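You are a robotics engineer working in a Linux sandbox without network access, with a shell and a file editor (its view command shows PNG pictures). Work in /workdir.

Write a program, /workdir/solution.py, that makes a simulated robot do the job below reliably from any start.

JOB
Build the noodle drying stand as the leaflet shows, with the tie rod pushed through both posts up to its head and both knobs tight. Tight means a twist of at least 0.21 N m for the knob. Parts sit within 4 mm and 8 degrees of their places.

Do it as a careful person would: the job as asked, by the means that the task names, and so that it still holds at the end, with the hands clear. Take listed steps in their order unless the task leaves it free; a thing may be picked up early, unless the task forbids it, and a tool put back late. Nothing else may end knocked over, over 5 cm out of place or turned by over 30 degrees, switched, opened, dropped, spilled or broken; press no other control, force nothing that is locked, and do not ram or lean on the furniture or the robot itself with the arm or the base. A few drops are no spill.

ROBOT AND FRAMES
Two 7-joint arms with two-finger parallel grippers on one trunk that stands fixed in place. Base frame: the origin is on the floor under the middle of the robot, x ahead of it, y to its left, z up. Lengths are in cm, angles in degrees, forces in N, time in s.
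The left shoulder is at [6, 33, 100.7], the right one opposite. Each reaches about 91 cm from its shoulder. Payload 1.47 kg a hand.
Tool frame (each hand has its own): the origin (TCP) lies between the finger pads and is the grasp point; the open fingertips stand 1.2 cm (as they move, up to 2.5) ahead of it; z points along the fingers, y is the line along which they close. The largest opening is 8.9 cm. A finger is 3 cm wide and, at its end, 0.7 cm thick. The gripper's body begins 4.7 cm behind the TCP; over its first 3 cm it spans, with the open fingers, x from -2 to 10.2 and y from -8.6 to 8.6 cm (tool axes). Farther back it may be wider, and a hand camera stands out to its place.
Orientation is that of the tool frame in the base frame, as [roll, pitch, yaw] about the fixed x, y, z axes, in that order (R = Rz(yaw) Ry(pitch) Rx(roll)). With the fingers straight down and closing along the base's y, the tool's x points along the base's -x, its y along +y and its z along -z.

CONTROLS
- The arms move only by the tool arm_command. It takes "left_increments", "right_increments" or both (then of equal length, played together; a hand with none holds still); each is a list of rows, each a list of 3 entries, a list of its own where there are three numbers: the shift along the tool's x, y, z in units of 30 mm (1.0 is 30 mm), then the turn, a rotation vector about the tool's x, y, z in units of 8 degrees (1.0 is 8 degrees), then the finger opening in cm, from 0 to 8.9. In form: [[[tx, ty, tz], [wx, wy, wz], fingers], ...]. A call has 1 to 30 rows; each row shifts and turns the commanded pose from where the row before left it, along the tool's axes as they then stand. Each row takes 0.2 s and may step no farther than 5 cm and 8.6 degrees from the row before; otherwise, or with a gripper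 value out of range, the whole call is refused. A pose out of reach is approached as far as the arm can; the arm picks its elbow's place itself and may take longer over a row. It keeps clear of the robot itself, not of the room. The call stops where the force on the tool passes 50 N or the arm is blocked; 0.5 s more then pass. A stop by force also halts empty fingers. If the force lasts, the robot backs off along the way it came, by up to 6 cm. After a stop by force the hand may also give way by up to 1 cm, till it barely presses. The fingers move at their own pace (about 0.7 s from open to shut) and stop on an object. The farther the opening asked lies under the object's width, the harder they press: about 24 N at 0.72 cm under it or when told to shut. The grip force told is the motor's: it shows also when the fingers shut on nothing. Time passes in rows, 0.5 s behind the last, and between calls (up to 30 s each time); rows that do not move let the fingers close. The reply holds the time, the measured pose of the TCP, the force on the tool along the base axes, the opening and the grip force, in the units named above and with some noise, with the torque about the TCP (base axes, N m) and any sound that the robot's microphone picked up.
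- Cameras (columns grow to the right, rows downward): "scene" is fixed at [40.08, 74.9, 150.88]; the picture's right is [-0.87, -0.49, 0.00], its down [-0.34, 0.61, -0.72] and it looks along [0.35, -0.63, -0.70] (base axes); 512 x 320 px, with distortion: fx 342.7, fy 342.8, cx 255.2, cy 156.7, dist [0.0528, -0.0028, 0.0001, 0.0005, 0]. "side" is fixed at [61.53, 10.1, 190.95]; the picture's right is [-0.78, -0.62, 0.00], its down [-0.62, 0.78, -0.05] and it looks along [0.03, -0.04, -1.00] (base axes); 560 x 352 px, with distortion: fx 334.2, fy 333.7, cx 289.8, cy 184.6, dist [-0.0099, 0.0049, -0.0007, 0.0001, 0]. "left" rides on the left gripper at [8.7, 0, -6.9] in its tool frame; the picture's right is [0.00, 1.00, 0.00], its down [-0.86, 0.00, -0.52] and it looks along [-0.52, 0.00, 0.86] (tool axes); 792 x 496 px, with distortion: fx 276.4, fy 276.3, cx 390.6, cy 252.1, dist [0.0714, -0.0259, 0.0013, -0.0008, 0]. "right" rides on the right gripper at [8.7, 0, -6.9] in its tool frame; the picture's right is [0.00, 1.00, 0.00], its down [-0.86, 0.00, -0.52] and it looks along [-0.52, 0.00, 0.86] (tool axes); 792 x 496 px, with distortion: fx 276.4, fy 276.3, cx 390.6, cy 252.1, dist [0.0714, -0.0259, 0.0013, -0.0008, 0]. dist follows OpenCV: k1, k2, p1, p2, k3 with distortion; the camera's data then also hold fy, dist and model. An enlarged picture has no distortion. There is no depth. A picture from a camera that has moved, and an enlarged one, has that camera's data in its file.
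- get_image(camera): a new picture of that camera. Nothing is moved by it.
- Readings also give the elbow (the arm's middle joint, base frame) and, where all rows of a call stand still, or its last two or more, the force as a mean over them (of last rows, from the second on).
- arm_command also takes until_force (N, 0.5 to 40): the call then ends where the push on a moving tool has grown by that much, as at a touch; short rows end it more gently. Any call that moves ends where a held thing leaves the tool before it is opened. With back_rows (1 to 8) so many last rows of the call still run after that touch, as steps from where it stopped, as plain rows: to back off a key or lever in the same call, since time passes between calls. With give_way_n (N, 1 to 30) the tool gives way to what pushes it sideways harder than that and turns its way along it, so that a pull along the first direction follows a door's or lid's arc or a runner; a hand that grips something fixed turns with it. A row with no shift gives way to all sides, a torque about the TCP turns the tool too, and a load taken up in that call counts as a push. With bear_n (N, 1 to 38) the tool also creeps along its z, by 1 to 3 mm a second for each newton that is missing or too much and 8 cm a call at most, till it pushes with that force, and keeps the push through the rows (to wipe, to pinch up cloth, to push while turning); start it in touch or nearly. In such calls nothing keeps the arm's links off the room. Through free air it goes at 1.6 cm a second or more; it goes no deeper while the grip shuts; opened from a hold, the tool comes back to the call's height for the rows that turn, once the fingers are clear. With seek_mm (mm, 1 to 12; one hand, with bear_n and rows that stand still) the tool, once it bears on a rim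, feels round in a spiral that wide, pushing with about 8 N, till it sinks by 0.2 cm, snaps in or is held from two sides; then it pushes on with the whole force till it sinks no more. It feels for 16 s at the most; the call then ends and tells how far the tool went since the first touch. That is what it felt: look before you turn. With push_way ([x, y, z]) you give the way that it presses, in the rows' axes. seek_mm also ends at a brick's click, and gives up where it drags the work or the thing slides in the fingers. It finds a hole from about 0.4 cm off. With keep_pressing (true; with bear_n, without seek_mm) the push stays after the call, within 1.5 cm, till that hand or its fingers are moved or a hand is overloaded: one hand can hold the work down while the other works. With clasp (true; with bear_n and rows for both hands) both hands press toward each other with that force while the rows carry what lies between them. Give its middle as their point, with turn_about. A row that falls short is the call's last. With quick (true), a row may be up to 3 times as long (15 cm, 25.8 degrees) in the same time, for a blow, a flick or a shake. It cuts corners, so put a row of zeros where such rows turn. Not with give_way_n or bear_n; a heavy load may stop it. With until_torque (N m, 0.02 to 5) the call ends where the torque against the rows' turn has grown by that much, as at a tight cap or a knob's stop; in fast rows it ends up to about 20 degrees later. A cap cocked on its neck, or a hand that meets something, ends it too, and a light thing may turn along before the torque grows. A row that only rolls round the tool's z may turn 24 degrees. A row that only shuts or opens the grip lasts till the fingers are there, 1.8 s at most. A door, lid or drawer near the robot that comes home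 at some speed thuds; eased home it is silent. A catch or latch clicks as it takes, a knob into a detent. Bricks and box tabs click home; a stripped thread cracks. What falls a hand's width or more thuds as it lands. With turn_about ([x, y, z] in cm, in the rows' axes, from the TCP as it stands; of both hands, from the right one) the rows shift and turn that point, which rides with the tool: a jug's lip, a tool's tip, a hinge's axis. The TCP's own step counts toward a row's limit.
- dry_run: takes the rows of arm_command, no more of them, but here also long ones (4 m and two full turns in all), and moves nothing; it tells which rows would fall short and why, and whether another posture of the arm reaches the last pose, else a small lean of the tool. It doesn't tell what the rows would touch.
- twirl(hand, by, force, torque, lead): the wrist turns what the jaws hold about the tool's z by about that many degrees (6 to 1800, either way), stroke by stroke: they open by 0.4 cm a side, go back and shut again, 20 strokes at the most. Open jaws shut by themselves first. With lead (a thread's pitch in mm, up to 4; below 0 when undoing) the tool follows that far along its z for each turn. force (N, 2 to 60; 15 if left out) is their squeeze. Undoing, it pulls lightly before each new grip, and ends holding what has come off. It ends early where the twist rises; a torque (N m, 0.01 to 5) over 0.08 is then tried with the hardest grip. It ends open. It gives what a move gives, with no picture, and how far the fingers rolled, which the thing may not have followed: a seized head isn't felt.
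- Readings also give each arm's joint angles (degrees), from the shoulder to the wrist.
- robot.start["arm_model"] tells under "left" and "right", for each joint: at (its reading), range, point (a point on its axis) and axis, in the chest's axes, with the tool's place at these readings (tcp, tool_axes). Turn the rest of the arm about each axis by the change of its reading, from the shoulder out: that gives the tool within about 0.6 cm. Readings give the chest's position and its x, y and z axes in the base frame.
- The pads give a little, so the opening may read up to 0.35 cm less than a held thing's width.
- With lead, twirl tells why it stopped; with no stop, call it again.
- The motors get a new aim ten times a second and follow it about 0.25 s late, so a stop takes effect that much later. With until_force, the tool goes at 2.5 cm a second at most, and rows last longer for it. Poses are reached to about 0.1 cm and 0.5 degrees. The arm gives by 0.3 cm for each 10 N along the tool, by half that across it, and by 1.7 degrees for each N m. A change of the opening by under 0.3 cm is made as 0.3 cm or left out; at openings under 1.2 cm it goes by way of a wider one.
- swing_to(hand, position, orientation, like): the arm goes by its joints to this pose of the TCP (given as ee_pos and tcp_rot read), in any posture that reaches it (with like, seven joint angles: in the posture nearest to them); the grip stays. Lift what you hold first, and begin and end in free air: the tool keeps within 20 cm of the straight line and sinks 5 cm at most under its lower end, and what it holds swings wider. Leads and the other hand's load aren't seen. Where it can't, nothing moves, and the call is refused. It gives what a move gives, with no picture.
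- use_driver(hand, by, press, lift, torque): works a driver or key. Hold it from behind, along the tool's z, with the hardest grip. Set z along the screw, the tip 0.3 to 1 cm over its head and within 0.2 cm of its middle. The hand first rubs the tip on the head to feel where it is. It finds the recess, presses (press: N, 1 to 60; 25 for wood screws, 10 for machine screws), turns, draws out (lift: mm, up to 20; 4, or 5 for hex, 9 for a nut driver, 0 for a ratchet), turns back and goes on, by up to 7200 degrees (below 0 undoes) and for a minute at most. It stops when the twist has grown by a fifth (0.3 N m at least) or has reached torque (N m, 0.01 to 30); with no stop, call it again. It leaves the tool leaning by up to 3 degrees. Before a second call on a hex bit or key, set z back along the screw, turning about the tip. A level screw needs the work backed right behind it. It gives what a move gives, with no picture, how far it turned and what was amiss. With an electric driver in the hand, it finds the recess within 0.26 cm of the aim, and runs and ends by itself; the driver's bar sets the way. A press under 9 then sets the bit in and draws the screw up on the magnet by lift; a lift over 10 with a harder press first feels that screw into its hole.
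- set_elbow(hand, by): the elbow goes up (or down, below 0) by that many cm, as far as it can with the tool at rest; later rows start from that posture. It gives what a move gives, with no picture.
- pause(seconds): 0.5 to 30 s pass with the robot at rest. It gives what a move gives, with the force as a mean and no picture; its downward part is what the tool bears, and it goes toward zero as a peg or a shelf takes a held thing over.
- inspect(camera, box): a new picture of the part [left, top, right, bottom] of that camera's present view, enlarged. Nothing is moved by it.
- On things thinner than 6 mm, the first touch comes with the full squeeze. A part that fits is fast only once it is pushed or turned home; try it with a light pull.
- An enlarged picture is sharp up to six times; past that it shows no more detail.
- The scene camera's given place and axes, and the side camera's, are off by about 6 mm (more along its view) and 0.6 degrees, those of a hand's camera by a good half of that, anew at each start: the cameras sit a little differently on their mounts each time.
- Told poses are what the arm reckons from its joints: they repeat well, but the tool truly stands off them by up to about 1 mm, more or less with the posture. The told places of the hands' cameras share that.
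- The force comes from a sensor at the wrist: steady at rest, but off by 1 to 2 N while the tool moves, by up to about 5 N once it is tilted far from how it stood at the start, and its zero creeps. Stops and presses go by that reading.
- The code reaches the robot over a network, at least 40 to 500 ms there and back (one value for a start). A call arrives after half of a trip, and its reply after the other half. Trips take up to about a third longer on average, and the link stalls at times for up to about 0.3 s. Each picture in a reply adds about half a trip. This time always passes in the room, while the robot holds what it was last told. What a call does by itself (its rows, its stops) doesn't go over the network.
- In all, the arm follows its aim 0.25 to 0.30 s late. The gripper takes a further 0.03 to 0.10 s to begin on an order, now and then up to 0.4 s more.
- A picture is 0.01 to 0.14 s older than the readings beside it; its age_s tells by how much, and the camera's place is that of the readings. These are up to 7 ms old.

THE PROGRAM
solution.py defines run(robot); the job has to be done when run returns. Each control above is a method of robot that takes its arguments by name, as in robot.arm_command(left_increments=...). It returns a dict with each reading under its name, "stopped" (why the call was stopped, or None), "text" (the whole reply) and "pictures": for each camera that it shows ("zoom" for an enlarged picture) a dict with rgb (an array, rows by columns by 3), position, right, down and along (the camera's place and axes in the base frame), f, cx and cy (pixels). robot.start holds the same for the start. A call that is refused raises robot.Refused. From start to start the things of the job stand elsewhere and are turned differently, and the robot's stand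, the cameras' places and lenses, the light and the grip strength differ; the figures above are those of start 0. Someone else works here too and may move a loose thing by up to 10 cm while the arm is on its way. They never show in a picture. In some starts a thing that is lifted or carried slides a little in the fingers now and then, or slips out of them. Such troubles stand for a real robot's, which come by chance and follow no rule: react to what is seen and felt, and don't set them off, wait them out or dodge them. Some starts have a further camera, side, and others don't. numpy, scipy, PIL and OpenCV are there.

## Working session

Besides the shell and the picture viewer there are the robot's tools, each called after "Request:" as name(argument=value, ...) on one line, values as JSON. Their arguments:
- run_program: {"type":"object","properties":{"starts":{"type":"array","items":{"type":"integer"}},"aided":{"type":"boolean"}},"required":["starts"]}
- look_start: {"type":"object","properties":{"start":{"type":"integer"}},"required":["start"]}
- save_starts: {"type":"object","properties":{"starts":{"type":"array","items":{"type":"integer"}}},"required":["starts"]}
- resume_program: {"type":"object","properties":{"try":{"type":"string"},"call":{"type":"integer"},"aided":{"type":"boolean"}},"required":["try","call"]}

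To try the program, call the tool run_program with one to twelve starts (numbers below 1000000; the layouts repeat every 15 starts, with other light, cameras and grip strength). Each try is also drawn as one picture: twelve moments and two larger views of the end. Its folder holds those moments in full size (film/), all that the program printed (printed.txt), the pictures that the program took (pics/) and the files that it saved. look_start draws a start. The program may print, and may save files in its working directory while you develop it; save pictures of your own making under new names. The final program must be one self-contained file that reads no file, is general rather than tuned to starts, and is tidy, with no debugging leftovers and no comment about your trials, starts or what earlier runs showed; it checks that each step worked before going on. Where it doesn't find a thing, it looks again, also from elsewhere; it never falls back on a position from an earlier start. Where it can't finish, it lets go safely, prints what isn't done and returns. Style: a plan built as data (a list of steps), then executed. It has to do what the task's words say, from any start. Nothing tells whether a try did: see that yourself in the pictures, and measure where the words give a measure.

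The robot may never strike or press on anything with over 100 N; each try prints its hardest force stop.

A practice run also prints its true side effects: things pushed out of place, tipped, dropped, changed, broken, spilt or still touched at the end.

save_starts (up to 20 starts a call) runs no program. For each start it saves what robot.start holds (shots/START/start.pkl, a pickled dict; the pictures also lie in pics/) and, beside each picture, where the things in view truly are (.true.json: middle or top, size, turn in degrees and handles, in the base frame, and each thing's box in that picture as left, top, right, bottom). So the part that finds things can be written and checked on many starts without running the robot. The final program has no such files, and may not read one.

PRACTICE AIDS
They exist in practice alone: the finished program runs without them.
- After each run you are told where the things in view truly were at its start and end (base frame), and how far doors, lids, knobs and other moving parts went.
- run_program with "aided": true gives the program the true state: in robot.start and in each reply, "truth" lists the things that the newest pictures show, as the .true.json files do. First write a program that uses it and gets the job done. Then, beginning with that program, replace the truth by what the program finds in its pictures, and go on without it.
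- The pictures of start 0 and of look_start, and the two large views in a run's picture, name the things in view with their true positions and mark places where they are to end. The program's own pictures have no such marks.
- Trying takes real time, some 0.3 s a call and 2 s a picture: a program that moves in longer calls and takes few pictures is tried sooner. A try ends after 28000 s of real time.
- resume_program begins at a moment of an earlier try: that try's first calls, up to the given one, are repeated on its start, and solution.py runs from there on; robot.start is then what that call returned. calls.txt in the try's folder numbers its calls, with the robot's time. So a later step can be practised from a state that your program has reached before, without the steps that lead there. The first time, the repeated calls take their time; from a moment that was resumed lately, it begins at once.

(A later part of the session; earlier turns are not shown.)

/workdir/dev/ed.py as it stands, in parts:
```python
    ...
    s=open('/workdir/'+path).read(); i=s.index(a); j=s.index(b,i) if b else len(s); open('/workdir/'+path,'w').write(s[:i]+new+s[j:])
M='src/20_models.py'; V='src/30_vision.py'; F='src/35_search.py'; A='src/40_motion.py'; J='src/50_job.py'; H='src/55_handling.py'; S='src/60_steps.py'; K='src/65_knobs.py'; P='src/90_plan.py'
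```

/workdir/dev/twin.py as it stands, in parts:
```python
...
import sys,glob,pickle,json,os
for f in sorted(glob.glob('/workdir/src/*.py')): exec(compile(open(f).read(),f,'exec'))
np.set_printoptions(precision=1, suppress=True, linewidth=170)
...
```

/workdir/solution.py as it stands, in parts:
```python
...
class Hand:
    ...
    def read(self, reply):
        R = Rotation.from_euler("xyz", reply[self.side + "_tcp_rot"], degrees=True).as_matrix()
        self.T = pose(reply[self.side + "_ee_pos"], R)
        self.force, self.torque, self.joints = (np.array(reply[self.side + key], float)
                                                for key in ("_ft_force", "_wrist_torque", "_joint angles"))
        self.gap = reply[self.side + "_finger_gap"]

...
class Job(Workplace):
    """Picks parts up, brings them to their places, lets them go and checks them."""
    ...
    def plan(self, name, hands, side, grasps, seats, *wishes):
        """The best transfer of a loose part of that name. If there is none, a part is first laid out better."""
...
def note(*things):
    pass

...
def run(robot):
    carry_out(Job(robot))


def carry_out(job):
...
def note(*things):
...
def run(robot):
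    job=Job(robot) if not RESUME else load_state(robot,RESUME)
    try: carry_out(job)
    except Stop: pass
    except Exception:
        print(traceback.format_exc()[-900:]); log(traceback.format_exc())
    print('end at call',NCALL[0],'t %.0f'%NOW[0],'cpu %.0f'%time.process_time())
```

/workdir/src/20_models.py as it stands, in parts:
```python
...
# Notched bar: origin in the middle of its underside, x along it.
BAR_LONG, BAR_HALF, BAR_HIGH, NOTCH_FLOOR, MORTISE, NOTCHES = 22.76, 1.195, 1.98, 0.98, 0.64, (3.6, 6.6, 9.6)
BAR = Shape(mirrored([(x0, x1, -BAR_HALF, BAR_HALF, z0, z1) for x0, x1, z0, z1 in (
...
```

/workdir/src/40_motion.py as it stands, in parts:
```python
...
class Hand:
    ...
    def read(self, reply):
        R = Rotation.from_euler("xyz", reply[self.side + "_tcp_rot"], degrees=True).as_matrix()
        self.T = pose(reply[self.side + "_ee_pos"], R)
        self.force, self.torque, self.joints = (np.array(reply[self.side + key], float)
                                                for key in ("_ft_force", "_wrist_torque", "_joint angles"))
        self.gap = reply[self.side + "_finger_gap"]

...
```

```bash
cd /workdir && cat src/65_knobs.py; cat dev/hooks.py dev/devrun.py
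```

```text
# ---------------------------------------------------------------- the knobs

STROKE, PITCH, THREAD_LONG, KNOB_OPENING, TIGHT = 110, 0.1, 0.6, 4.1, 0.21


def knob_grasp(T, yaw, lean=20):
    """The tool's pose round a knob at T. It leans, since upright it would be out of the arm's reach."""
    corner = T[:3, 3] - np.interp(lean, [20, 35, 50, 60], [1.4, 0.5, 0, 0.25]) * rot(Z, yaw) @ X
    return pinch(corner, yaw, lean, 2 * KNOB_RADIUS, T[2, 3] + 0.4)


def stroke_yaw(job, end):
    """The tool's yaw at the beginning of a stroke."""
    return heading(job.on_board(0, end * SOCKET_Y, 0)[:3, 3] - job.hand_at(end).arm.shoulder) + STROKE / 2


def arc(T, axis, degrees, step=8.0):
    """Poses from T on round the vertical line through the point axis."""
    return [about(axis, rot(Z, turn)) @ T for turn in np.linspace(0, degrees, int(abs(degrees) / step) + 2)[1:]]


def watch_knob(job, end):
    hand, top = job.hand_at(end), job.built["bar", end].T @ pose(BAR_HIGH * Z)
    busy = [hand.T, *arc(hand.T, top[:3, 3], -STROKE / 2, 30),
            *arc(knob_grasp(top, stroke_yaw(job, end)), top[:3, 3], -STROKE, 30)]
    job.watch(job.other(hand), top[:3, 3], -end * 120, 20, busy, 28)


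def knob_height(job, end, views):
    """Measures how far the knob stands over its bar."""
    knob, top = job.built["knob", end], job.built["bar", end].T @ pose(BAR_HIGH * Z)
    knob.T = shifted(top, 0.3 * Z)
    job.measure(knob, views, lambda T: doubt([0.06, 0.06, 0.4], 0.1), [pose(rise * Z) for rise in (-0.3, 0.3, 1.0)])
    note("knob on bar", untwist(inv(top) @ knob.T))
    return (knob.T - top)[2, 3]


def grip_knob(hand):
    hand.grip(0)
    if abs(hand.gap - 2 * KNOB_RADIUS) > 0.4:
        raise Trouble("the fingers did not close on the knob")


def draw_upright(job, end, turn=0.0):
    """The hand that grips a knob draws its post upright and turns it by that angle."""
    hand, knob = job.hand_at(end), job.built["knob", end]
    lean = (job.on_board(0, end * SOCKET_Y, 0) - knob.T)[:3, 3] * [1, 1, 0]
    knob.T = shifted(knob.T, lean)
    hand.go(about(knob.T[:3, 3], rot(Z, turn)) @ shifted(hand.command, lean), step=0.3, turn=1, within=0.12)


def stroke(job, end, turn=STROKE, **options):
    """The fingers shut on the knob, turn it clockwise, open and come back; tells whether it resisted."""
    hand, knob = job.hand_at(end), job.built["knob", end]
    start, axis, lowest = hand.command, knob.T[:3, 3], apply(job.built["bar", end].T, BAR_HIGH * Z)[2]
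    grip_knob(hand)
    stopped = hand.play(hand.rows(arc(start, axis, -turn), 1, 8.5), until_torque=0.2, **options)
    knob.T = pose([axis[0], axis[1], max(axis[2] - PITCH * turn / 360, lowest)])
    hand.opening = KNOB_OPENING
    back = arc(hand.command, axis, apart(start, hand.command))[:-1] + [knob_grasp(knob.T, stroke_yaw(job, end))]
    if hand.play(hand.still() + hand.rows(back, 1, 8.5)):
        raise Trouble("the open fingers met something beside the knob")
    return bool(stopped)


def wring(job, end):
    """Turns the knob on in small steps, until it is well tight; returns the greatest twist that it bore."""
    hand, twists = job.hand_at(end), []
    idle = hand.torque[2]
    grip_knob(hand)
    for goal in arc(hand.command, job.built["knob", end].T[:3, 3], -60, 2.5):
        hand.go(goal, turn=1.3)
        twists.append(hand.torque[2])
        if twists[-1] - idle > 1.7 * TIGHT:
            break
    hand.grip(KNOB_OPENING)
    note("twists", np.array(twists) - idle, hand.torque[2] - idle)
    return max(twists) - max(idle, hand.torque[2])


def start_knob(job, end):
    """A knob is set on the post's stud and given its first turn under a light press."""
    hand, bar = job.hand_at(end), job.built["bar", end]

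    def grasps(knob):
        """The plainest first; those from the underside only serve to turn a knob over."""
        ways = sorted(itertools.product((20, 35, 50, 60), range(-180, 180, 20)), key=lambda w: w[0] + abs(w[1]) / 2)
        ahead = knob.T[:3, 3] - hand.arm.shoulder if abs(knob.T[2, 2]) > 0.7 else -Z
        return [(T @ knob_grasp(np.eye(4), heading(ahead @ T[:3, :3]) - end * turn, lean), 2 * KNOB_RADIUS)
                for T in KINDS["knob"].twins(knob.T)[:2] for lean, turn in ways]

    seats = [pose([0, end * SOCKET_Y, SHOULDER_Z + BAR_HIGH - SOCKET_DEPTH]) @ turn for turn in turns(Z, 5)]
    transfer = job.plan("knob", [hand], end, grasps, seats, lambda hand: facing(stroke_yaw(job, end), 20), 0.55)
    knob = transfer.part
    job.pick(transfer)

    def above(height):
        return pose(apply(bar.T, (BAR_HIGH + THREAD_LONG + height) * Z), (job.board.T @ transfer.seat)[:3, :3])

    job.move(hand, above(3.5) @ inv(knob.T))
    watch_knob(job, end)
    job.look(hand, [end])
    job.lower(hand, above, 1.6, 3, [end])
    knob.key = "knob", end
    job.unload(hand)
    for turn in (STROKE / 2, STROKE, STROKE):
        stroke(job, end, turn, bear_n=3, push_way=(-hand.T[2, :3]).tolist())
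    hand.go(shifted(hand.T, 3.5 * Z), step=2)


def tighten_knob(job, end):
    """With its post drawn upright, the knob is run down in quick strokes and tightened in a slow one."""
    hand, knob = job.hand_at(end), job.built["knob", end]
    hand.opening = KNOB_OPENING
    job.travel(hand, shifted(knob_grasp(knob.T, stroke_yaw(job, end)), 3.5 * Z))
    watch_knob(job, end)
    knob_height(job, end, job.look(hand, [end]))
    hand.go(knob_grasp(knob.T, stroke_yaw(job, end)), step=1)
    grip_knob(hand)
    draw_upright(job, end)
    if not any(stroke(job, end) for _ in range(24)):
        raise Trouble("the knob turns without getting tight")
    if wring(job, end) < 1.2 * TIGHT:
        raise Trouble("the knob cannot be made tight")
    hand.go(shifted(hand.T, 3.5 * Z), step=2)
    if knob_height(job, end, job.look(hand, [end])) > 0.25:
        raise Trouble("the knob is stuck above its bar")
    job.withdraw()


def bar_error(job, end):
    return untwist(inv(job.on_board(0, end * SOCKET_Y, 0)) @ job.built["bar", end].T)


def true_up(job):
    """The tie rod's friction can hold the posts leaning; both hands set them upright and the bars square."""
    def grasp(end):
        return knob_grasp(job.built["knob", end].T, stroke_yaw(job, end) - STROKE / 2)

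    for end in ENDS:
        job.hand_at(end).opening = KNOB_OPENING
        job.travel(job.hand_at(end), shifted(grasp(end), 3.5 * Z))
    for tolerance in (0.1, 0.15, 0.2, 0.33):
        job.look(job.left, ENDS)
        errors = [bar_error(job, end) for end in ENDS]
        if all(np.hypot(*error[:2]) < tolerance and abs(error[5]) < 10 * tolerance for error in errors):
            return job.withdraw()
        for end in ENDS:
            job.hand_at(end).go(grasp(end), step=1)
            grip_knob(job.hand_at(end))
        for end, error in zip(ENDS, errors):
            draw_upright(job, end, np.clip(-error[5], -3, 3))
        for hand in job.rig.hands:
            hand.grip(KNOB_OPENING)
        for hand in job.rig.hands:
            hand.go(shifted(hand.T, 3.5 * Z), step=2)
    raise Trouble("the posts do not stay upright")


# ---------------------------------------------------------------- the drying rods

def lay_rod(job, notch):
    """A drying rod is laid into the notches that far ahead of the posts, and slid along till it is centred."""
    height = SHOULDER_Z - SOCKET_DEPTH + NOTCH_FLOOR + ROD_RADIUS
    seats = [pose([notch, 0, height], rot(X, way)) @ turn for way in (90, -90) for turn in turns(Z, 5)]
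    transfer = job.plan("rod", job.rig.hands, -1,
                        lambda rod: astride(rod, (0, -2, 2), (50, 45, 35, 20), (0, 20, -20)), seats,
                        lambda hand: rot(Y, -np.clip(8 + 2.5 * notch, 0, 30)) @ facing(-90 * hand.sign, 50), 0.35)
    hand, rod = transfer.hand, transfer.part
    job.post_watcher(transfer, [0, -hand.sign * 9, height], 180, 52, 28)
    job.pick(transfer)

    def above(lift):
        """The rod's pose over the notches as they truly stand, in the middle of the board."""
        seat, bars = job.board.T @ transfer.seat, [job.built["bar", end].T for end in ENDS]
        a, b = (apply(T, [notch * np.sign(T[0, 0]), 0, NOTCH_FLOOR + ROD_RADIUS + lift]) for T in bars)
        way = unit(b - a) * np.sign((b - a) @ seat[:3, 2])
        return pose(a + way * (way @ (seat[:3, 3] - a)), turn_onto(seat[:3, 2], way) @ seat[:3, :3])

    job.look(job.other(hand), ENDS)
    job.move(hand, above(4) @ inv(rod.T))
    job.lower(hand, above, 1.8, 2, [-hand.sign], within=0.6)
    out = -unit(hand.T[:3, 2] * [1, 0, 1])
    for _ in range(4):
        tool = hand.T
        job.let_go(transfer, ("rod", notch), 5 * out)
        offset = job.confirm(rod, job.look(hand), (0.7, 1.5, 0.6))[1]
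        if abs(offset) < 0.15:
            return
        transfer.grasp = inv(rod.T) @ tool
        job.close_on(transfer, out)
        hand.go(shifted(hand.T, -offset * job.board.T[:3, 1]), within=0.1)
    raise Trouble("the rod does not stay in the middle")


def inspect_stand(job):
    """A last look from above: every rod has to lie in its notches, and both posts have to stand upright."""
    steps, views = set(job.done), job.take_another_look()
    for end in ENDS:
        job.measure_bar(end, views)
        if np.hypot(*bar_error(job, end)[:2]) > 0.35:
            job.done.discard("upright")
    if steps - job.done:
        raise Trouble("something has moved since it was placed")

# ================================================================ development hooks
import pickle, os, time, traceback
from PIL import Image
np.set_printoptions(precision=2, suppress=True, linewidth=200)
NCALL=[0]; NOW=[0]; TRUTH=[None]; VERBOSE=[1]
LOG=open('log.txt','w',buffering=1)
def log(*a): print(*a,file=LOG)
_call=Rig.call
def _c(self,name,**a):
    r=_call(self,name,**a); NCALL[0]+=1
    if 't' in r: NOW[0]=r['t']
    if r.get('truth'): TRUTH[0]=r['truth']
    if name not in ('get_image','inspect','dry_run'):
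        side=a.get('hand') or ('left' if 'left_increments' in a else 'right' if 'right_increments' in a else None)
        extra=[l for l in r['text'].split('\n') if not l.startswith(('t:','left_','right_','chest')) and 'joints allow' not in l]
        for h in self.hands:
            if side in (None,h.side) and (VERBOSE[0] or extra):
                log(f'  #{NCALL[0]} {NOW[0]:.0f}s {name[:5]} {h.side[0]}',h.T[:3,3],'f',h.force,'tq',h.torque,'gap',h.gap,'q',h.joints.round().astype(int),len(a.get(h.side+'_increments',[])) or '',{k:v for k,v in a.items() if 'incre' not in k and k not in('hand','position','orientation','like')} or '',[e[:400] for e in extra] or '')
    return r
Rig.call=_c
_vi=View.__init__
def _v(self,picture,mount,tools,gaps):
    _vi(self,picture,mount,tools,gaps); self.pic=dict(picture); self.gaps=gaps
    self.side=min(tools,key=lambda s:np.linalg.norm(apply(tools[s],EYE)-self.told[:3,3])) if tools else None
View.__init__=_v
def draw(view,parts,scene,scale=2,reach=2):
    im=cv2.resize(view.rgb.astype(np.uint8),None,fx=scale,fy=scale,interpolation=cv2.INTER_CUBIC)
    for p in parts:
        e=Edges(view,p,scene,reach)
        if not len(e.P): continue
        uv=view.project(apply(p.pose_in(view),e.P)); h=e.hits()
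        for (u,v),ok in zip(uv,h):
            cv2.circle(im,(int(((u+.5)*scale-.5)*16),int(((v+.5)*scale-.5)*16)),14,(0,255,0) if ok else (255,0,255),-1,cv2.LINE_AA,4)
    return im
def snap(name,view,parts,scene):
    Image.fromarray(draw(view,parts,scene)).save(f'dbg_{NCALL[0]:03d}_{name}.jpg',quality=88)

class Stop(Exception): pass
STEPS=[0]
def note(*things):
    if things and isinstance(things[0],str) and things[0]=='step':
        job,name=things[1:]
        save_state(job)
        log('=====',name,'from call',NCALL[0],'t %.0f'%NOW[0]); 
        STEPS[0]+=1
        if STEPS[0]>STOP: raise Stop()
        return
    if things and isinstance(things[0],str) and things[0]=='trouble':
        tb=traceback.extract_tb(things[1].__traceback__)
        log('!!!!! trouble at call',NCALL[0],things[1],'|',' < '.join(f'{f.name}:{f.lineno}' for f in tb[::-1][:6])); print('   at call',NCALL[0]); return
    txt=[]; part=views=scene=None
    for t in things:
        if isinstance(t,Part): part=t; txt.append(t.name)
        elif isinstance(t,list) and t and isinstance(t[0],View): views=t
        elif isinstance(t,list) and t and isinstance(t[0],Part): scene=t
        elif isinstance(t,float): txt.append('%.2f'%t)
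        else: txt.append(str(t))
    if part is not None and TRUTH[0] and views:
        T=part.pose_in(views[-1]); mid={'post':[0,0,11.2],'tie rod':[0,0,13.6],"tie rod's head":[0,0,13.6],'bar':[0,0,1],'knob':[0,0,1.1],'pan':[0,0,1.1],'board':[0,0,-1.1]}.get(part.name,[0,0,0])
        c=apply(T,mid); tt=min(TRUTH[0],key=lambda t:np.linalg.norm(np.array(t['centre'])-c))
        txt.append(f"| est-true {c-tt['centre']} {tt['name']} yaw {tt['yaw']} tilt {tt['tilt']}")
    log('*',*txt)
    if views and part is not None:
        fn=f'dbg_{NCALL[0]:03d}_'+part.name.replace(" ","").replace("'","")
        if SNAPS>=0: pickle.dump(dict(views=[dict(pic=v.pic,side=v.side,mount=vars(v.mount),tools=v.tools,gaps=v.gaps,T=v.T) for v in views],scene=[(p.name,p.T,p.hand.side if p.hand else None) for p in scene+([] if part in scene else [part])],part=scene.index(part) if part in scene else len(scene),truth=TRUTH[0]),open(fn+'.pkl','wb'))
        if SNAPS>0: Image.fromarray(np.vstack([draw(v,[part]+scene[:1],scene) for v in views[-2:]])).save(fn+'.jpg',quality=85)
def save_state(job):
    if job.board is None: return
    parts=job.scene; idx={id(p):k for k,p in enumerate(parts)}
    st=dict(table=job.table,parts=[(p.name,p.T,p.hand.side if p.hand else None,p.key,p.seat) for p in parts],built={k:idx[id(p)] for k,p in job.built.items()},loose=[idx[id(p)] for p in job.loose],done=set(job.done),
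            hands={h.side:(h.mount.T,h.mount.margin,h.opening,h.mount.cast) for h in job.rig.hands},ncall=NCALL[0],arm_model=job.rig.robot.start['arm_model'],chest=job.rig.robot.start['chest position'])
    pickle.dump(st,open(f'state_{NCALL[0]:03d}.pkl','wb'))
def load_state(robot,path):
    st=pickle.load(open(path,'rb')); robot.start.setdefault('arm_model',st['arm_model']); robot.start.setdefault('chest position',st['chest'])
    job=Job(robot); H={h.side:h for h in job.rig.hands}; parts=[]
    for n,T,h,key,seat in st['parts']:
        p=Part(n,KINDS[n].shape,T); parts.append(p); p.key=key; p.seat=seat; p.askew=False
        if h: p.hand=H[h]; H[h].load=p; p.gap=H[h].gap
    job.table=st['table']; job.board=parts[0]; job.built={k:parts[i] for k,i in st['built'].items()}; job.loose=[parts[i] for i in st['loose']]; job.done=set(st['done'])
    for s,(T,m,o,c) in st['hands'].items(): H[s].mount.cast=c; H[s].mount.T=T; H[s].mount.margin=m; H[s].opening=o
    NCALL[0]=st['ncall']
    return job
def run(robot):
    job=Job(robot) if not RESUME else load_state(robot,RESUME)
    try: carry_out(job)
    except Stop: pass
    except Exception:
        print(traceback.format_exc()[-900:]); log(traceback.format_exc())
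    print('end at call',NCALL[0],'t %.0f'%NOW[0],'cpu %.0f'%time.process_time())
```

```bash
cd /workdir && cp -r src bak/src_ctx14 && cat > fbuild.py <<'EOF'
"""src/*.py -> solution.py without development notes."""
import ast, glob, re, sys
text = "\n\n\n".join(open(f).read().strip("\n") for f in sorted(glob.glob("/workdir/src/*.py"))) + "\n"
stub = "\n\n\ndef note(*things):\n    pass"
assert stub in text
text = text.replace(stub, "")
text = "".join(l for l in text.splitlines(True) if not re.match(r"\s*note\(", l))
old = "def run(robot):\n    carry_out(Job(robot))\n\n\ndef carry_out(job):\n"
assert old in text
text = text.replace(old, 'def run(robot):\n    """Works through the plan. After any trouble the hands let go, everything is looked over, and the step is retried."""\n    job = Job(robot)\n'.replace("everything is looked over", "all is looked over"))
open("/workdir/solution.py", "w").write(text)
tree = ast.parse(text)
for i, l in enumerate(text.splitlines(), 1):
    if len(l) > 120 or l != l.rstrip(): print("long/trailing", i, l)
# unused locals and globals
loads = [n.id for n in ast.walk(tree) if isinstance(n, ast.Name) and isinstance(n.ctx, ast.Load)]
attrs = [n.attr for n in ast.walk(tree) if isinstance(n, ast.Attribute) and isinstance(n.ctx, ast.Load)]
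for n in ast.walk(tree):
    if isinstance(n, (ast.FunctionDef, ast.ClassDef)) and n.name not in loads + attrs + ["run", "__init__"]:
        print("unused def", n.name)
    if isinstance(n, ast.Attribute) and isinstance(n.ctx, ast.Store) and n.attr not in attrs:
        print("unused attr", n.attr, n.lineno)
    if isinstance(n, ast.FunctionDef):
        used = {m.id for m in ast.walk(n) if isinstance(m, ast.Name) and isinstance(m.ctx, ast.Load)}
        for m in ast.walk(n):
            if isinstance(m, ast.Name) and isinstance(m.ctx, ast.Store) and m.id not in used and m.id != "_":
                print("unused local", n.name, m.id, m.lineno)
        for a in n.args.args:
            if a.arg not in used and a.arg != "self": print("unused arg", n.name, a.arg)
    if isinstance(n, (ast.Import, ast.ImportFrom)):
        for a in n.names:
            if (a.asname or a.name) not in loads: print("unused import", a.name)
for n in tree.body:
    if isinstance(n, ast.Assign):
        for m in ast.walk(n):
            if isinstance(m, ast.Name) and isinstance(m.ctx, ast.Store) and m.id not in loads: print("unused global", m.id)
print(len(text.splitlines()), "lines")
EOF
python3 fbuild.py; tail -45 solution.py; grep -n "note\|open(\|pickle\|truth" solution.py
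```

```text
unused attr joints 742
unused global NOTCHES
2006 lines
        ("left post", ("post", 1), stand_post, 1),
        ("right post", ("post", -1), stand_post, -1),
        ("tie rod through the right post", "tie rod", enter_tie_rod),
        ("tie rod through the left post", "threaded", thread_tie_rod),
        ("tie rod up to its head", "tied", seat_tie_rod),
        ("left bar", ("bar", 1), fit_bar, 1),
        ("right bar", ("bar", -1), fit_bar, -1),
        ("left knob on its stud", ("knob", 1), start_knob, 1),
        ("left knob tight", ("tight", 1), tighten_knob, 1),
        ("right knob on its stud", ("knob", -1), start_knob, -1),
        ("right knob tight", ("tight", -1), tighten_knob, -1),
        ("posts upright", "upright", true_up),
        ("tie rod still up to its head", "still tied", seat_tie_rod),
        # In this order the rods keep the stand in balance, and the fingers have room beside each.
        *[(f"drying rod at {notch:+} cm", ("rod", notch), lay_rod, notch)
          for notch in (-3.6, 9.6, -6.6, 6.6, -9.6, 3.6)],
        ("last look, hands clear", "clear", inspect_stand)]


def run(robot):
    """Works through the plan. After any trouble the hands let go, all is looked over, and the step is retried."""
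    job = Job(robot)
    failures, troubled = collections.Counter(), False
    while pending := [step for step in PLAN if step[1] not in job.done]:
        name, key, action, *arguments = pending[0]
        try:
            if troubled:
                job.clear_away()
                if "survey" in job.done:
                    job.take_another_look()
                troubled = False
                continue
            action(job, *arguments)
            job.done.add(key)
        except Trouble as trouble:
            print(f"{name}: {trouble}")
            failures[key] += 1
            job.setbacks += 1
            troubled = True
            if failures[key] == ATTEMPTS:
                with contextlib.suppress(Trouble):
                    job.clear_away()
                print("Not done:", ", ".join(step[0] for step in pending))
                return
    print("The stand is built.")
```

```bash
cd /workdir && python3 - <<'EOF'
import sys; sys.path.insert(0,'dev')
def sub(f,a,b):
    t=open(f).read(); assert t.count(a)==1,(f,a,t.count(a)); open(f,'w').write(t.replace(a,b))
sub('src/40_motion.py','''        self.force, self.torque, self.joints = (np.array(reply[self.side + key], float)
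                                                for key in ("_ft_force", "_wrist_torque", "_joint angles"))
''','''        self.force, self.torque = (np.array(reply[self.side + key], float) for key in ("_ft_force", "_wrist_torque"))
''')
sub('src/20_models.py','BAR_LONG, BAR_HALF, BAR_HIGH, NOTCH_FLOOR, MORTISE, NOTCHES = 22.76, 1.195, 1.98, 0.98, 0.64, (3.6, 6.6, 9.6)','BAR_LONG, BAR_HALF, BAR_HIGH, NOTCH_FLOOR, MORTISE = 22.76, 1.195, 1.98, 0.98, 0.64')
sub('dev/hooks.py',"h.joints.round().astype(int)","np.round(r[h.side+'_joint angles']).astype(int)")
sub('src/90_plan.py','''        except Trouble as trouble:
            print''','''        except (Trouble, ValueError, cv2.error) as trouble:     # a fit may also break down numerically
            print''')
EOF
python3 fbuild.py && python3 -m py_compile solution.py && cp solution.py bak/final_a.py && md5sum solution.py
```

```text
2005 lines
db88672f558ad3c56abc319be4e610f5  solution.py
```

Request:
run_program(starts=[189,190,191,192,193,194,195,196,197,198,199,200], aided=false)

```text
start 189: the program ran to its end; ended at 1376 s after 682 calls; force stops 0; side effects: none; picture: runs/050_start189/film.png
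truly, at the start (base frame, cm): base board middle [70.9, 0.6, 75.7], turned -95.0 degrees; post middle [74.4, -21.3, 75.1], turned -86.0 degrees; notched bar middle [70.0, -32.6, 75.0], turned -91.0 degrees; post middle [69.4, -27.5, 75.1], turned -90.0 degrees; notched bar middle [72.8, -40.4, 75.0], turned -88.0 degrees; tie rod middle [70.4, -47.9, 75.8], turned -102.0 degrees; drying rod middle [75.2, 46.5, 75.8], turned -101.0 degrees; drying rod middle [74.4, 42.5, 75.8], turned -101.0 degrees; drying rod middle [73.6, 38.4, 75.8], turned -101.0 degrees; drying rod middle [72.8, 34.2, 75.8], turned -101.0 degrees; drying rod middle [72.1, 30.1, 75.8], turned -101.0 degrees; drying rod middle [71.2, 25.9, 75.8], turned -101.0 degrees; flour pan middle [87.5, 2.6, 75.1], turned -91.0 degrees; knob middle [58.1, 12.1, 75.1], turned -92.0 degrees; knob middle [55.8, -3.1, 75.1], turned -90.0 degrees; rod holder middle [73.2, 36.3, 74.9], turned -101.0 degrees
truly, at the end (base frame, cm): base board middle [70.9, 0.6, 75.7], turned -95.0 degrees; post middle [72.1, 13.5, 86.1], turned -95.0 degrees; notched bar middle [72.1, 13.5, 94.9], turned -95.0 degrees; post middle [69.7, -12.4, 86.1], turned -94.0 degrees; notched bar middle [69.7, -12.4, 94.9], turned -95.0 degrees; tie rod middle [70.8, 0.0, 84.3], turned -5.0 degrees; drying rod middle [74.5, 0.3, 95.5], turned 175.0 degrees; drying rod middle [61.4, 1.5, 95.5], turned 175.0 degrees; drying rod middle [77.5, -0.1, 95.5], turned 175.0 degrees; drying rod middle [64.3, 1.2, 95.5], turned 175.0 degrees; drying rod middle [80.5, -0.3, 95.5], turned 175.0 degrees; drying rod middle [67.3, 0.9, 95.5], turned 175.0 degrees; flour pan middle [70.9, 0.5, 78.0], turned -95.0 degrees; knob middle [72.1, 13.5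, 97.0], turned -41.0 degrees; knob middle [69.7, -12.4, 97.0], turned -61.0 degrees
The stand is built.

start 190: the program ran to its end; ended at 1521 s after 670 calls; force stops 0; side effects: none; picture: runs/050_start190/film.png
truly, at the start (base frame, cm): base board middle [71.5, -1.7, 75.7], turned -91.0 degrees; post middle [68.3, -21.1, 75.1], turned -91.0 degrees; notched bar middle [72.7, -31.6, 75.0], turned -89.0 degrees; post middle [72.8, -26.7, 75.1], turned -90.0 degrees; notched bar middle [66.8, -38.4, 75.0], turned -81.0 degrees; tie rod middle [73.2, -46.3, 75.8], turned -84.0 degrees; drying rod middle [72.7, 44.5, 75.8], turned -84.0 degrees; drying rod middle [73.1, 40.4, 75.8], turned -84.0 degrees; drying rod middle [73.5, 36.2, 75.8], turned -84.0 degrees; drying rod middle [74.0, 31.9, 75.8], turned -84.0 degrees; drying rod middle [74.4, 27.8, 75.8], turned -84.0 degrees; drying rod middle [74.8, 23.6, 75.8], turned -84.0 degrees; flour pan middle [86.3, 1.0, 75.1], turned -90.0 degrees; knob middle [58.8, 8.9, 75.1], turned -53.0 degrees; knob middle [59.0, 1.1, 75.1], turned -72.0 degrees
truly, at the end (base frame, cm): base board middle [71.5, -1.7, 75.7], turned -91.0 degrees; post middle [71.7, 11.3, 86.1], turned -91.0 degrees; notched bar middle [71.7, 11.2, 94.9], turned -91.0 degrees; post middle [71.3, -14.7, 86.1], turned -91.0 degrees; notched bar middle [71.3, -14.7, 94.9], turned -91.0 degrees; tie rod middle [71.5, -2.3, 84.3], turned -1.0 degrees; drying rod middle [75.0, -1.7, 95.5], turned 179.0 degrees; drying rod middle [62.0, -1.6, 95.5], turned 179.0 degrees; drying rod middle [78.0, -1.7, 95.5], turned 179.0 degrees; drying rod middle [64.9, -1.5, 95.5], turned 179.0 degrees; drying rod middle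 [81.0, -1.8, 95.5], turned 179.0 degrees; drying rod middle [67.9, -1.7, 95.5], turned 179.0 degrees; flour pan middle [71.6, -1.9, 78.0], turned -91.0 degrees; knob middle [71.7, 11.3, 97.0], turned -6.0 degrees; knob middle [71.3, -14.7, 97.0], turned -40.0 degrees
The stand is built.

start 191: the program ran to its end; ended at 1727 s after 765 calls; force stops 0; side effects: none; picture: runs/050_start191/film.png
truly, at the start (base frame, cm): base board middle [69.5, 2.0, 75.7], turned -93.0 degrees; post middle [67.7, -17.5, 75.1], turned -89.0 degrees; notched bar middle [72.4, -32.4, 75.0], turned -93.0 degrees; post middle [74.1, -25.1, 75.1], turned -77.0 degrees; notched bar middle [71.4, -38.3, 75.0], turned -88.0 degrees; tie rod middle [75.8, -44.5, 75.8], turned -91.0 degrees; drying rod middle [74.6, 45.8, 75.8], turned -85.0 degrees; drying rod middle [75.0, 41.7, 75.8], turned -85.0 degrees; drying rod middle [75.3, 37.5, 75.8], turned -85.0 degrees; drying rod middle [75.7, 33.2, 75.8], turned -85.0 degrees; drying rod middle [76.1, 29.1, 75.8], turned -85.0 degrees; drying rod middle [76.4, 24.9, 75.8], turned -85.0 degrees; flour pan middle [86.2, 2.8, 75.1], turned -95.0 degrees; knob middle [57.6, 5.1, 75.1], turned -77.0 degrees; knob middle [56.1, -5.8, 75.1], turned -89.0 degrees
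truly, at the end (base frame, cm): base board middle [69.5, 2.0, 75.7], turned -93.0 degrees; post middle [70.1, 15.0, 86.1], turned -92.0 degrees; notched bar middle [68.9, -11.1, 94.9], turned -93.0 degrees; post middle [68.9, -11.0, 86.1], turned -93.0 degrees; notched bar middle [70.1, 15.0, 94.9], turned -93.0 degrees; tie rod middle [69.5, 1.4, 84.3], turned -3.0 degrees; drying rod middle [73.2, 1.8, 95.5], turned 177.0 degrees; drying rod middle [60.0, 2.5, 95.5], turned 177.0 degrees; drying rod middle [76.1, 1.7, 95.5], turned 177.0 degrees; drying rod middle [62.9, 2.3, 95.5], turned 177.0 degrees; drying rod middle [79.1, 1.5, 95.5], turned 177.0 degrees; drying rod middle [65.9, 2.2, 95.5], turned 177.0 degrees; flour pan middle [69.7, 1.9, 78.0], turned -93.0 degrees; knob middle [70.1, 15.0, 97.0], turned -17.0 degrees; knob middle [68.9, -11.0, 97.0], turned -52.0 degrees
left bar: the bar slipped out of the fingers
left bar: the bar slipped out of the fingers
The stand is built.

start 192: the program ran to its end; ended at 1379 s after 699 calls; force stops 0; side effects: none; picture: runs/050_start192/film.png
truly, at the start (base frame, cm): base board middle [69.5, 2.4, 75.7], turned -90.0 degrees; post middle [67.2, -20.0, 75.1], turned -90.0 degrees; notched bar middle [75.1, -31.5, 75.0], turned -86.0 degrees; post middle [68.9, -26.1, 75.1], turned -87.0 degrees; notched bar middle [69.6, -37.8, 75.0], turned -92.0 degrees; tie rod middle [80.7, -45.1, 75.8], turned -79.0 degrees; drying rod middle [74.7, 47.6, 75.8], turned -99.0 degrees; drying rod middle [74.1, 43.5, 75.8], turned -99.0 degrees; drying rod middle [73.4, 39.4, 75.8], turned -99.0 degrees; drying rod middle [72.7, 35.1, 75.8], turned -99.0 degrees; drying rod middle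 [72.0, 31.1, 75.8], turned -99.0 degrees; drying rod middle [71.3, 26.8, 75.8], turned -99.0 degrees; flour pan middle [85.6, -5.9, 75.1], turned -85.0 degrees; knob middle [56.4, 8.2, 75.1], turned -109.0 degrees; knob middle [57.4, -8.4, 75.1], turned -98.0 degrees
truly, at the end (base frame, cm): base board middle [69.5, 2.4, 75.7], turned -90.0 degrees; post middle [69.6, 15.4, 86.1], turned -90.0 degrees; notched bar middle [69.6, 15.4, 94.9], turned -90.0 degrees; post middle [69.5, -10.7, 86.1], turned -90.0 degrees; notched bar middle [69.5, -10.7, 94.9], turned -90.0 degrees; tie rod middle [69.5, 1.8, 84.3], turned 0.0 degrees; drying rod middle [73.2, 2.4, 95.5], turned 180.0 degrees; drying rod middle [60.0, 2.4, 95.5], turned 180.0 degrees; drying rod middle [76.2, 2.5, 95.5], turned 180.0 degrees; drying rod middle [62.9, 2.4, 95.5], turned 180.0 degrees; drying rod middle [79.1, 2.4, 95.5], turned 180.0 degrees; drying rod middle [65.9, 2.4, 95.5], turned 180.0 degrees; flour pan middle [69.7, 2.4, 78.0], turned -90.0 degrees; knob middle [69.6, 15.4, 97.0], turned -49.0 degrees; knob middle [69.5, -10.7, 97.0], turned -61.0 degrees
drying rod at -6.6 cm: the rod slipped out of the fingers
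The stand is built.

start 193: the program ran to its end; ended at 1499 s after 760 calls; force stops 0; side effects: none; picture: runs/050_start193/film.png
truly, at the start (base frame, cm): base board middle [69.2, 2.3, 75.7], turned -90.0 degrees; post middle [77.5, -19.3, 75.1], turned -81.0 degrees; notched bar middle [72.4, -31.7, 75.0], turned -95.0 degrees; post middle [73.5, -26.1, 75.1], turned -91.0 degrees; notched bar middle [71.3, -36.8, 75.0], turned -90.0 degrees; tie rod middle [69.8, -44.4, 75.8], turned -77.0 degrees; drying rod middle [74.1, 44.9, 75.8], turned -80.0 degrees; drying rod middle [74.9, 40.8, 75.8], turned -80.0 degrees; drying rod middle [75.6, 36.7, 75.8], turned -80.0 degrees; drying rod middle [76.4, 32.5, 75.8], turned -80.0 degrees; drying rod middle [77.1, 28.5, 75.8], turned -80.0 degrees; drying rod middle [77.9, 24.2, 75.8], turned -80.0 degrees; flour pan middle [83.7, 9.1, 75.1], turned -89.0 degrees; knob middle [56.4, 6.9, 75.1], turned -62.0 degrees; knob middle [57.1, -10.1, 75.1], turned -89.0 degrees
truly, at the end (base frame, cm): base board middle [69.2, 2.3, 75.7], turned -90.0 degrees; post middle [69.2, 15.3, 86.1], turned -89.0 degrees; notched bar middle [69.2, 15.3, 94.9], turned -90.0 degrees; post middle [69.3, -10.6, 86.1], turned -89.0 degrees; notched bar middle [69.3, -10.6, 94.9], turned -90.0 degrees; tie rod middle [69.3, 1.7, 84.3], turned 0.0 degrees; drying rod middle [72.9, 2.3, 95.5], turned -180.0 degrees; drying rod middle [59.7, 2.4, 95.5], turned -180.0 degrees; drying rod middle [75.9, 2.4, 95.5], turned -180.0 degrees; drying rod middle [62.7, 2.3, 95.5], turned -180.0 degrees; drying rod middle [78.9, 2.5, 95.5], turned -180.0 degrees; drying rod middle [65.6, 2.3, 95.5], turned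 -180.0 degrees; flour pan middle [69.3, 2.3, 78.0], turned -90.0 degrees; knob middle [69.2, 15.3, 97.0], turned -5.0 degrees; knob middle [69.3, -10.6, 97.0], turned 83.0 degrees
right knob on its stud: the knob slipped out of the fingers
drying rod at -6.6 cm: the rod slipped out of the fingers
The stand is built.

start 194: the program ran to its end; ended at 1555 s after 739 calls; force stops 0; side effects: none; picture: runs/050_start194/film.png
truly, at the start (base frame, cm): base board middle [70.6, 2.3, 75.7], turned -93.0 degrees; post middle [71.8, -20.8, 75.1], turned -91.0 degrees; notched bar middle [72.2, -31.4, 75.0], turned -87.0 degrees; post middle [72.2, -26.1, 75.1], turned -88.0 degrees; notched bar middle [71.0, -37.6, 75.0], turned -88.0 degrees; tie rod middle [80.3, -47.3, 75.8], turned -81.0 degrees; drying rod middle [74.8, 46.8, 75.8], turned -81.0 degrees; drying rod middle [75.5, 42.8, 75.8], turned -81.0 degrees; drying rod middle [76.1, 38.6, 75.8], turned -81.0 degrees; drying rod middle [76.7, 34.4, 75.8], turned -81.0 degrees; drying rod middle [77.4, 30.3, 75.8], turned -81.0 degrees; drying rod middle [78.0, 26.1, 75.8], turned -81.0 degrees; flour pan middle [86.7, 2.6, 75.1], turned -84.0 degrees; knob middle [58.8, 3.0, 75.1], turned -100.0 degrees; knob middle [56.3, -8.8, 75.1], turned -124.0 degrees; rod prop middle [80.9, -47.2, 74.9], turned -81.0 degrees
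truly, at the end (base frame, cm): base board middle [70.6, 2.3, 75.7], turned -94.0 degrees; post middle [71.4, 15.3, 86.1], turned -93.0 degrees; notched bar middle [71.4, 15.3, 94.9], turned -93.0 degrees; post middle [69.8, -10.6, 86.1], turned -93.0 degrees; notched bar middle [69.8, -10.6, 94.9], turned -93.0 degrees; tie rod middle [70.6, 1.7, 84.3], turned -4.0 degrees; drying rod middle [74.2, 2.0, 95.5], turned 177.0 degrees; drying rod middle [61.1, 3.1, 95.5], turned 177.0 degrees; drying rod middle [77.2, 1.9, 95.5], turned 176.0 degrees; drying rod middle [64.0, 2.8, 95.5], turned 177.0 degrees; drying rod middle [80.3, 1.6, 95.5], turned 177.0 degrees; drying rod middle [67.0, 2.6, 95.5], turned 177.0 degrees; flour pan middle [70.7, 2.2, 78.0], turned -94.0 degrees; knob middle [71.4, 15.3, 97.0], turned -41.0 degrees; knob middle [69.8, -10.6, 97.0], turned -88.0 degrees
right bar: the bar is not seen where it should be
drying rod at -3.6 cm: the rod slipped out of the fingers
The stand is built.

start 195: the program ran to its end; ended at 1273 s after 662 calls; force stops 0; side effects: none; picture: runs/050_start195/film.png
truly, at the start (base frame, cm): base board middle [70.9, 2.5, 75.7], turned -87.0 degrees; post middle [67.5, -19.5, 75.1], turned -87.0 degrees; notched bar middle [79.6, -29.6, 75.0], turned -86.0 degrees; post middle [70.1, -24.3, 75.1], turned -91.0 degrees; notched bar middle [74.7, -34.6, 75.0], turned -89.0 degrees; tie rod middle [71.9, -44.0, 75.8], turned -99.0 degrees; drying rod middle [73.2, 44.5, 75.8], turned -97.0 degrees; drying rod middle [72.6, 40.4, 75.8], turned -97.0 degrees; drying rod middle [72.1, 36.3, 75.8], turned -97.0 degrees; drying rod middle [71.5, 32.0, 75.8], turned -97.0 degrees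; drying rod middle [71.0, 27.9, 75.8], turned -97.0 degrees; drying rod middle [70.4, 23.7, 75.8], turned -97.0 degrees; flour pan middle [86.5, 4.2, 75.1], turned -89.0 degrees; knob middle [59.0, 15.1, 75.1], turned -80.0 degrees; knob middle [56.8, -1.3, 75.1], turned -95.0 degrees; rod holder middle [71.8, 34.2, 74.9], turned -97.0 degrees
truly, at the end (base frame, cm): base board middle [70.9, 2.5, 75.7], turned -87.0 degrees; post middle [70.2, 15.5, 86.1], turned -86.0 degrees; notched bar middle [70.2, 15.5, 94.9], turned -86.0 degrees; post middle [71.7, -10.4, 86.1], turned -87.0 degrees; notched bar middle [71.7, -10.4, 94.9], turned -87.0 degrees; tie rod middle [70.9, 2.0, 84.3], turned 3.0 degrees; drying rod middle [74.5, 2.8, 95.5], turned -177.0 degrees; drying rod middle [61.4, 2.1, 95.5], turned -177.0 degrees; drying rod middle [77.5, 3.1, 95.5], turned -177.0 degrees; drying rod middle [64.3, 2.2, 95.5], turned -177.0 degrees; drying rod middle [80.5, 3.1, 95.5], turned -177.0 degrees; drying rod middle [67.3, 2.3, 95.5], turned -177.0 degrees; flour pan middle [71.0, 2.4, 78.0], turned -87.0 degrees; knob middle [70.2, 15.5, 97.0], turned -34.0 degrees; knob middle [71.7, -10.4, 97.0], turned -62.0 degrees
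The stand is built.

start 196: the program ran to its end; ended at 1617 s after 674 calls; force stops 0; side effects: none; picture: runs/050_start196/film.png
truly, at the start (base frame, cm): base board middle [70.9, -0.8, 75.7], turned -88.0 degrees; post middle [73.4, -21.2, 75.1], turned -88.0 degrees; notched bar middle [71.2, -31.9, 75.0], turned -93.0 degrees; post middle [71.0, -27.2, 75.1], turned -89.0 degrees; notched bar middle [65.5, -38.6, 75.0], turned -87.0 degrees; tie rod middle [70.3, -47.3, 75.8], turned -101.0 degrees; drying rod middle [69.6, 47.3, 75.8], turned -88.0 degrees; drying rod middle [69.7, 43.2, 75.8], turned -88.0 degrees; drying rod middle [69.9, 39.0, 75.8], turned -88.0 degrees; drying rod middle [70.1, 34.7, 75.8], turned -88.0 degrees; drying rod middle [70.2, 30.6, 75.8], turned -88.0 degrees; drying rod middle [70.4, 26.4, 75.8], turned -88.0 degrees; flour pan middle [86.7, 11.3, 75.1], turned -87.0 degrees; knob middle [58.2, 6.6, 75.1], turned -77.0 degrees; knob middle [58.9, -2.9, 75.1], turned -103.0 degrees
truly, at the end (base frame, cm): base board middle [70.9, -0.8, 75.7], turned -88.0 degrees; post middle [70.4, 12.2, 86.1], turned -88.0 degrees; notched bar middle [70.4, 12.2, 94.9], turned -88.0 degrees; post middle [71.4, -13.8, 86.1], turned -87.0 degrees; notched bar middle [71.4, -13.8, 94.9], turned -88.0 degrees; tie rod middle [71.0, -1.4, 84.3], turned 2.0 degrees; drying rod middle [74.5, -0.7, 95.5], turned -178.0 degrees; drying rod middle [61.4, -1.2, 95.5], turned -178.0 degrees; drying rod middle [77.5, -0.5, 95.5], turned -178.0 degrees; drying rod middle [64.3, -1.0, 95.5], turned -178.0 degrees; drying rod middle [80.5, -0.7, 95.5], turned -178.0 degrees; drying rod middle [67.3, -1.0, 95.5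], turned -178.0 degrees; flour pan middle [70.9, -0.9, 78.0], turned -88.0 degrees; knob middle [70.4, 12.2, 97.0], turned -22.0 degrees; knob middle [71.4, -13.8, 97.0], turned -70.0 degrees
The stand is built.

start 197: the program ran to its end; ended at 1300 s after 665 calls; force stops 0; side effects: none; picture: runs/050_start197/film.png
truly, at the start (base frame, cm): base board middle [70.9, -1.1, 75.7], turned -87.0 degrees; post middle [70.3, -21.5, 75.1], turned -86.0 degrees; notched bar middle [77.2, -31.6, 75.0], turned -91.0 degrees; post middle [69.7, -26.8, 75.1], turned -89.0 degrees; notched bar middle [77.1, -37.4, 75.0], turned -91.0 degrees; tie rod middle [74.5, -45.1, 75.8], turned -103.0 degrees; drying rod middle [73.5, 41.2, 75.8], turned -89.0 degrees; drying rod middle [73.6, 37.1, 75.8], turned -89.0 degrees; drying rod middle [73.7, 32.9, 75.8], turned -89.0 degrees; drying rod middle [73.8, 28.6, 75.8], turned -89.0 degrees; drying rod middle [73.9, 24.5, 75.8], turned -89.0 degrees; drying rod middle [74.0, 20.2, 75.8], turned -89.0 degrees; flour pan middle [86.8, 5.6, 75.1], turned -95.0 degrees; knob middle [57.7, 2.9, 75.1], turned -92.0 degrees; knob middle [58.6, -6.1, 75.1], turned -119.0 degrees; rod holder middle [73.8, 30.8, 74.9], turned -89.0 degrees
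truly, at the end (base frame, cm): base board middle [70.9, -1.0, 75.7], turned -87.0 degrees; post middle [70.3, 11.9, 86.1], turned -87.0 degrees; notched bar middle [70.3, 11.9, 94.9], turned -87.0 degrees; post middle [71.6, -14.0, 86.1], turned -86.0 degrees; notched bar middle [71.6, -14.1, 94.9], turned -87.0 degrees; tie rod middle [71.0, -1.6, 84.3], turned 3.0 degrees; drying rod middle [74.6, -0.9, 95.5], turned -177.0 degrees; drying rod middle [61.4, -1.5, 95.5], turned -177.0 degrees; drying rod middle [77.6, -0.7, 95.5], turned -177.0 degrees; drying rod middle [64.3, -1.4, 95.5], turned -177.0 degrees; drying rod middle [80.5, -0.5, 95.5], turned -177.0 degrees; drying rod middle [67.3, -1.2, 95.5], turned -177.0 degrees; flour pan middle [70.9, -1.1, 78.0], turned -87.0 degrees; knob middle [70.3, 11.9, 97.0], turned -31.0 degrees; knob middle [71.6, -14.0, 97.0], turned -84.0 degrees
The stand is built.

start 198: the program ran to its end; ended at 1449 s after 708 calls; force stops 0; side effects: none; picture: runs/050_start198/film.png
truly, at the start (base frame, cm): base board middle [70.7, 0.8, 75.7], turned -88.0 degrees; post middle [70.9, -19.6, 75.1], turned -83.0 degrees; notched bar middle [72.2, -31.3, 75.0], turned -89.0 degrees; post middle [68.3, -26.2, 75.1], turned -85.0 degrees; notched bar middle [74.6, -39.1, 75.0], turned -91.0 degrees; tie rod middle [72.2, -45.6, 75.8], turned -99.0 degrees; drying rod middle [76.0, 44.5, 75.8], turned -107.0 degrees; drying rod middle [74.8, 40.5, 75.8], turned -107.0 degrees; drying rod middle [73.6, 36.5, 75.8], turned -107.0 degrees; drying rod middle [72.4, 32.4, 75.8], turned -107.0 degrees; drying rod middle [71.2, 28.4, 75.8], turned -107.0 degrees; drying rod middle [69.9, 24.3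, 75.8], turned -107.0 degrees; flour pan middle [88.0, 3.7, 75.1], turned -87.0 degrees; knob middle [58.6, 10.7, 75.1], turned -98.0 degrees; knob middle [56.5, -1.0, 75.1], turned -82.0 degrees
truly, at the end (base frame, cm): base board middle [70.7, 0.8, 75.7], turned -88.0 degrees; post middle [70.1, 13.7, 86.1], turned -88.0 degrees; notched bar middle [70.1, 13.7, 94.9], turned -88.0 degrees; post middle [71.2, -12.2, 86.1], turned -87.0 degrees; notched bar middle [71.2, -12.2, 94.9], turned -87.0 degrees; tie rod middle [70.7, 0.2, 84.3], turned 2.0 degrees; drying rod middle [74.3, 0.9, 95.5], turned -178.0 degrees; drying rod middle [61.1, 0.4, 95.5], turned -178.0 degrees; drying rod middle [77.3, 1.1, 95.5], turned -178.0 degrees; drying rod middle [64.1, 0.4, 95.5], turned -178.0 degrees; drying rod middle [80.3, 1.2, 95.5], turned -178.0 degrees; drying rod middle [67.1, 0.5, 95.5], turned -178.0 degrees; flour pan middle [70.8, 0.6, 78.0], turned -88.0 degrees; knob middle [70.1, 13.7, 97.0], turned -47.0 degrees; knob middle [71.2, -12.2, 97.0], turned -46.0 degrees
drying rod at -9.6 cm: the rod slipped out of the fingers
The stand is built.

start 199: the program ran to its end; ended at 1773 s after 861 calls; force stops 0; side effects: none; picture: runs/050_start199/film.png
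truly, at the start (base frame, cm): base board middle [70.7, 1.3, 75.7], turned -90.0 degrees; post middle [66.0, -17.5, 75.1], turned -90.0 degrees; notched bar middle [70.8, -31.5, 75.0], turned -90.0 degrees; post middle [73.5, -25.7, 75.1], turned -100.0 degrees; notched bar middle [68.6, -38.6, 75.0], turned -106.0 degrees; tie rod middle [76.8, -46.5, 75.8], turned -89.0 degrees; drying rod middle [74.7, 46.7, 75.8], turned -86.0 degrees; drying rod middle [75.0, 42.6, 75.8], turned -86.0 degrees; drying rod middle [75.3, 38.4, 75.8], turned -86.0 degrees; drying rod middle [75.6, 34.1, 75.8], turned -86.0 degrees; drying rod middle [75.9, 30.0, 75.8], turned -86.0 degrees; drying rod middle [76.2, 25.7, 75.8], turned -86.0 degrees; flour pan middle [85.8, -5.2, 75.1], turned -90.0 degrees; knob middle [56.8, 2.8, 75.1], turned -72.0 degrees; knob middle [57.0, 8.7, 75.1], turned -98.0 degrees; rod holder middle [75.4, 36.2, 74.9], turned -86.0 degrees
truly, at the end (base frame, cm): base board middle [70.7, 1.3, 75.7], turned -90.0 degrees; post middle [70.8, 14.3, 86.1], turned -90.0 degrees; notched bar middle [70.8, 14.3, 94.9], turned -90.0 degrees; post middle [70.6, -11.7, 86.1], turned -90.0 degrees; notched bar middle [70.6, -11.7, 94.9], turned -90.0 degrees; tie rod middle [70.7, 0.7, 84.3], turned 0.0 degrees; drying rod middle [74.3, 1.2, 95.5], turned 180.0 degrees; drying rod middle [61.2, 1.4, 95.5], turned 180.0 degrees; drying rod middle [77.4, 1.3, 95.5], turned 180.0 degrees; drying rod middle [64.1, 1.2, 95.5], turned 180.0 degrees; drying rod middle [80.3, 1.0, 95.5], turned 180.0 degrees; drying rod middle [67.1, 1.3, 95.5], turned 180.0 degrees; flour pan middle [70.8, 1.2, 78.0], turned -90.0 degrees; knob middle [70.6, -11.7, 97.0],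 turned 58.0 degrees; knob middle [70.8, 14.3, 97.0], turned -46.0 degrees
left post: the post slipped out of the fingers
left post: the post is not seen where it should be
right knob on its stud: the knob slipped out of the fingers
The stand is built.

start 200: the program ran to its end; ended at 1388 s after 720 calls; force stops 0; side effects: none; picture: runs/050_start200/film.png
truly, at the start (base frame, cm): base board middle [70.6, 2.5, 75.7], turned -87.0 degrees; post middle [68.7, -17.3, 75.1], turned -90.0 degrees; notched bar middle [65.6, -32.1, 75.0], turned -91.0 degrees; post middle [73.2, -24.7, 75.1], turned -93.0 degrees; notched bar middle [76.2, -38.8, 75.0], turned -86.0 degrees; tie rod middle [72.2, -45.8, 75.8], turned -83.0 degrees; drying rod middle [71.4, 45.9, 75.8], turned -74.0 degrees; drying rod middle [72.5, 41.9, 75.8], turned -74.0 degrees; drying rod middle [73.6, 37.9, 75.8], turned -74.0 degrees; drying rod middle [74.8, 33.8, 75.8], turned -74.0 degrees; drying rod middle [75.9, 29.8, 75.8], turned -74.0 degrees; drying rod middle [77.1, 25.7, 75.8], turned -74.0 degrees; flour pan middle [88.8, -7.4, 75.1], turned -90.0 degrees; knob middle [56.9, 10.1, 75.1], turned -77.0 degrees; knob middle [56.1, 0.9, 75.1], turned -110.0 degrees
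truly, at the end (base frame, cm): base board middle [70.6, 2.5, 75.7], turned -88.0 degrees; post middle [70.1, 15.5, 86.1], turned -88.0 degrees; notched bar middle [70.0, 15.5, 94.9], turned -87.0 degrees; post middle [71.2, -10.5, 86.1], turned -87.0 degrees; notched bar middle [71.2, -10.5, 94.9], turned -87.0 degrees; tie rod middle [70.7, 1.9, 84.3], turned 2.0 degrees; drying rod middle [74.3, 2.6, 95.5], turned -177.0 degrees; drying rod middle [61.1, 2.1, 95.5], turned -177.0 degrees; drying rod middle [77.3, 2.7, 95.5], turned -177.0 degrees; drying rod middle [64.0, 2.3, 95.5], turned -177.0 degrees; drying rod middle [80.3, 2.9, 95.5], turned -178.0 degrees; drying rod middle [66.9, 2.4, 95.5], turned -177.0 degrees; flour pan middle [70.7, 2.5, 78.0], turned -87.0 degrees; knob middle [70.1, 15.5, 97.0], turned -25.0 degrees; knob middle [71.2, -10.5, 97.0], turned -76.0 degrees
The stand is built.
```

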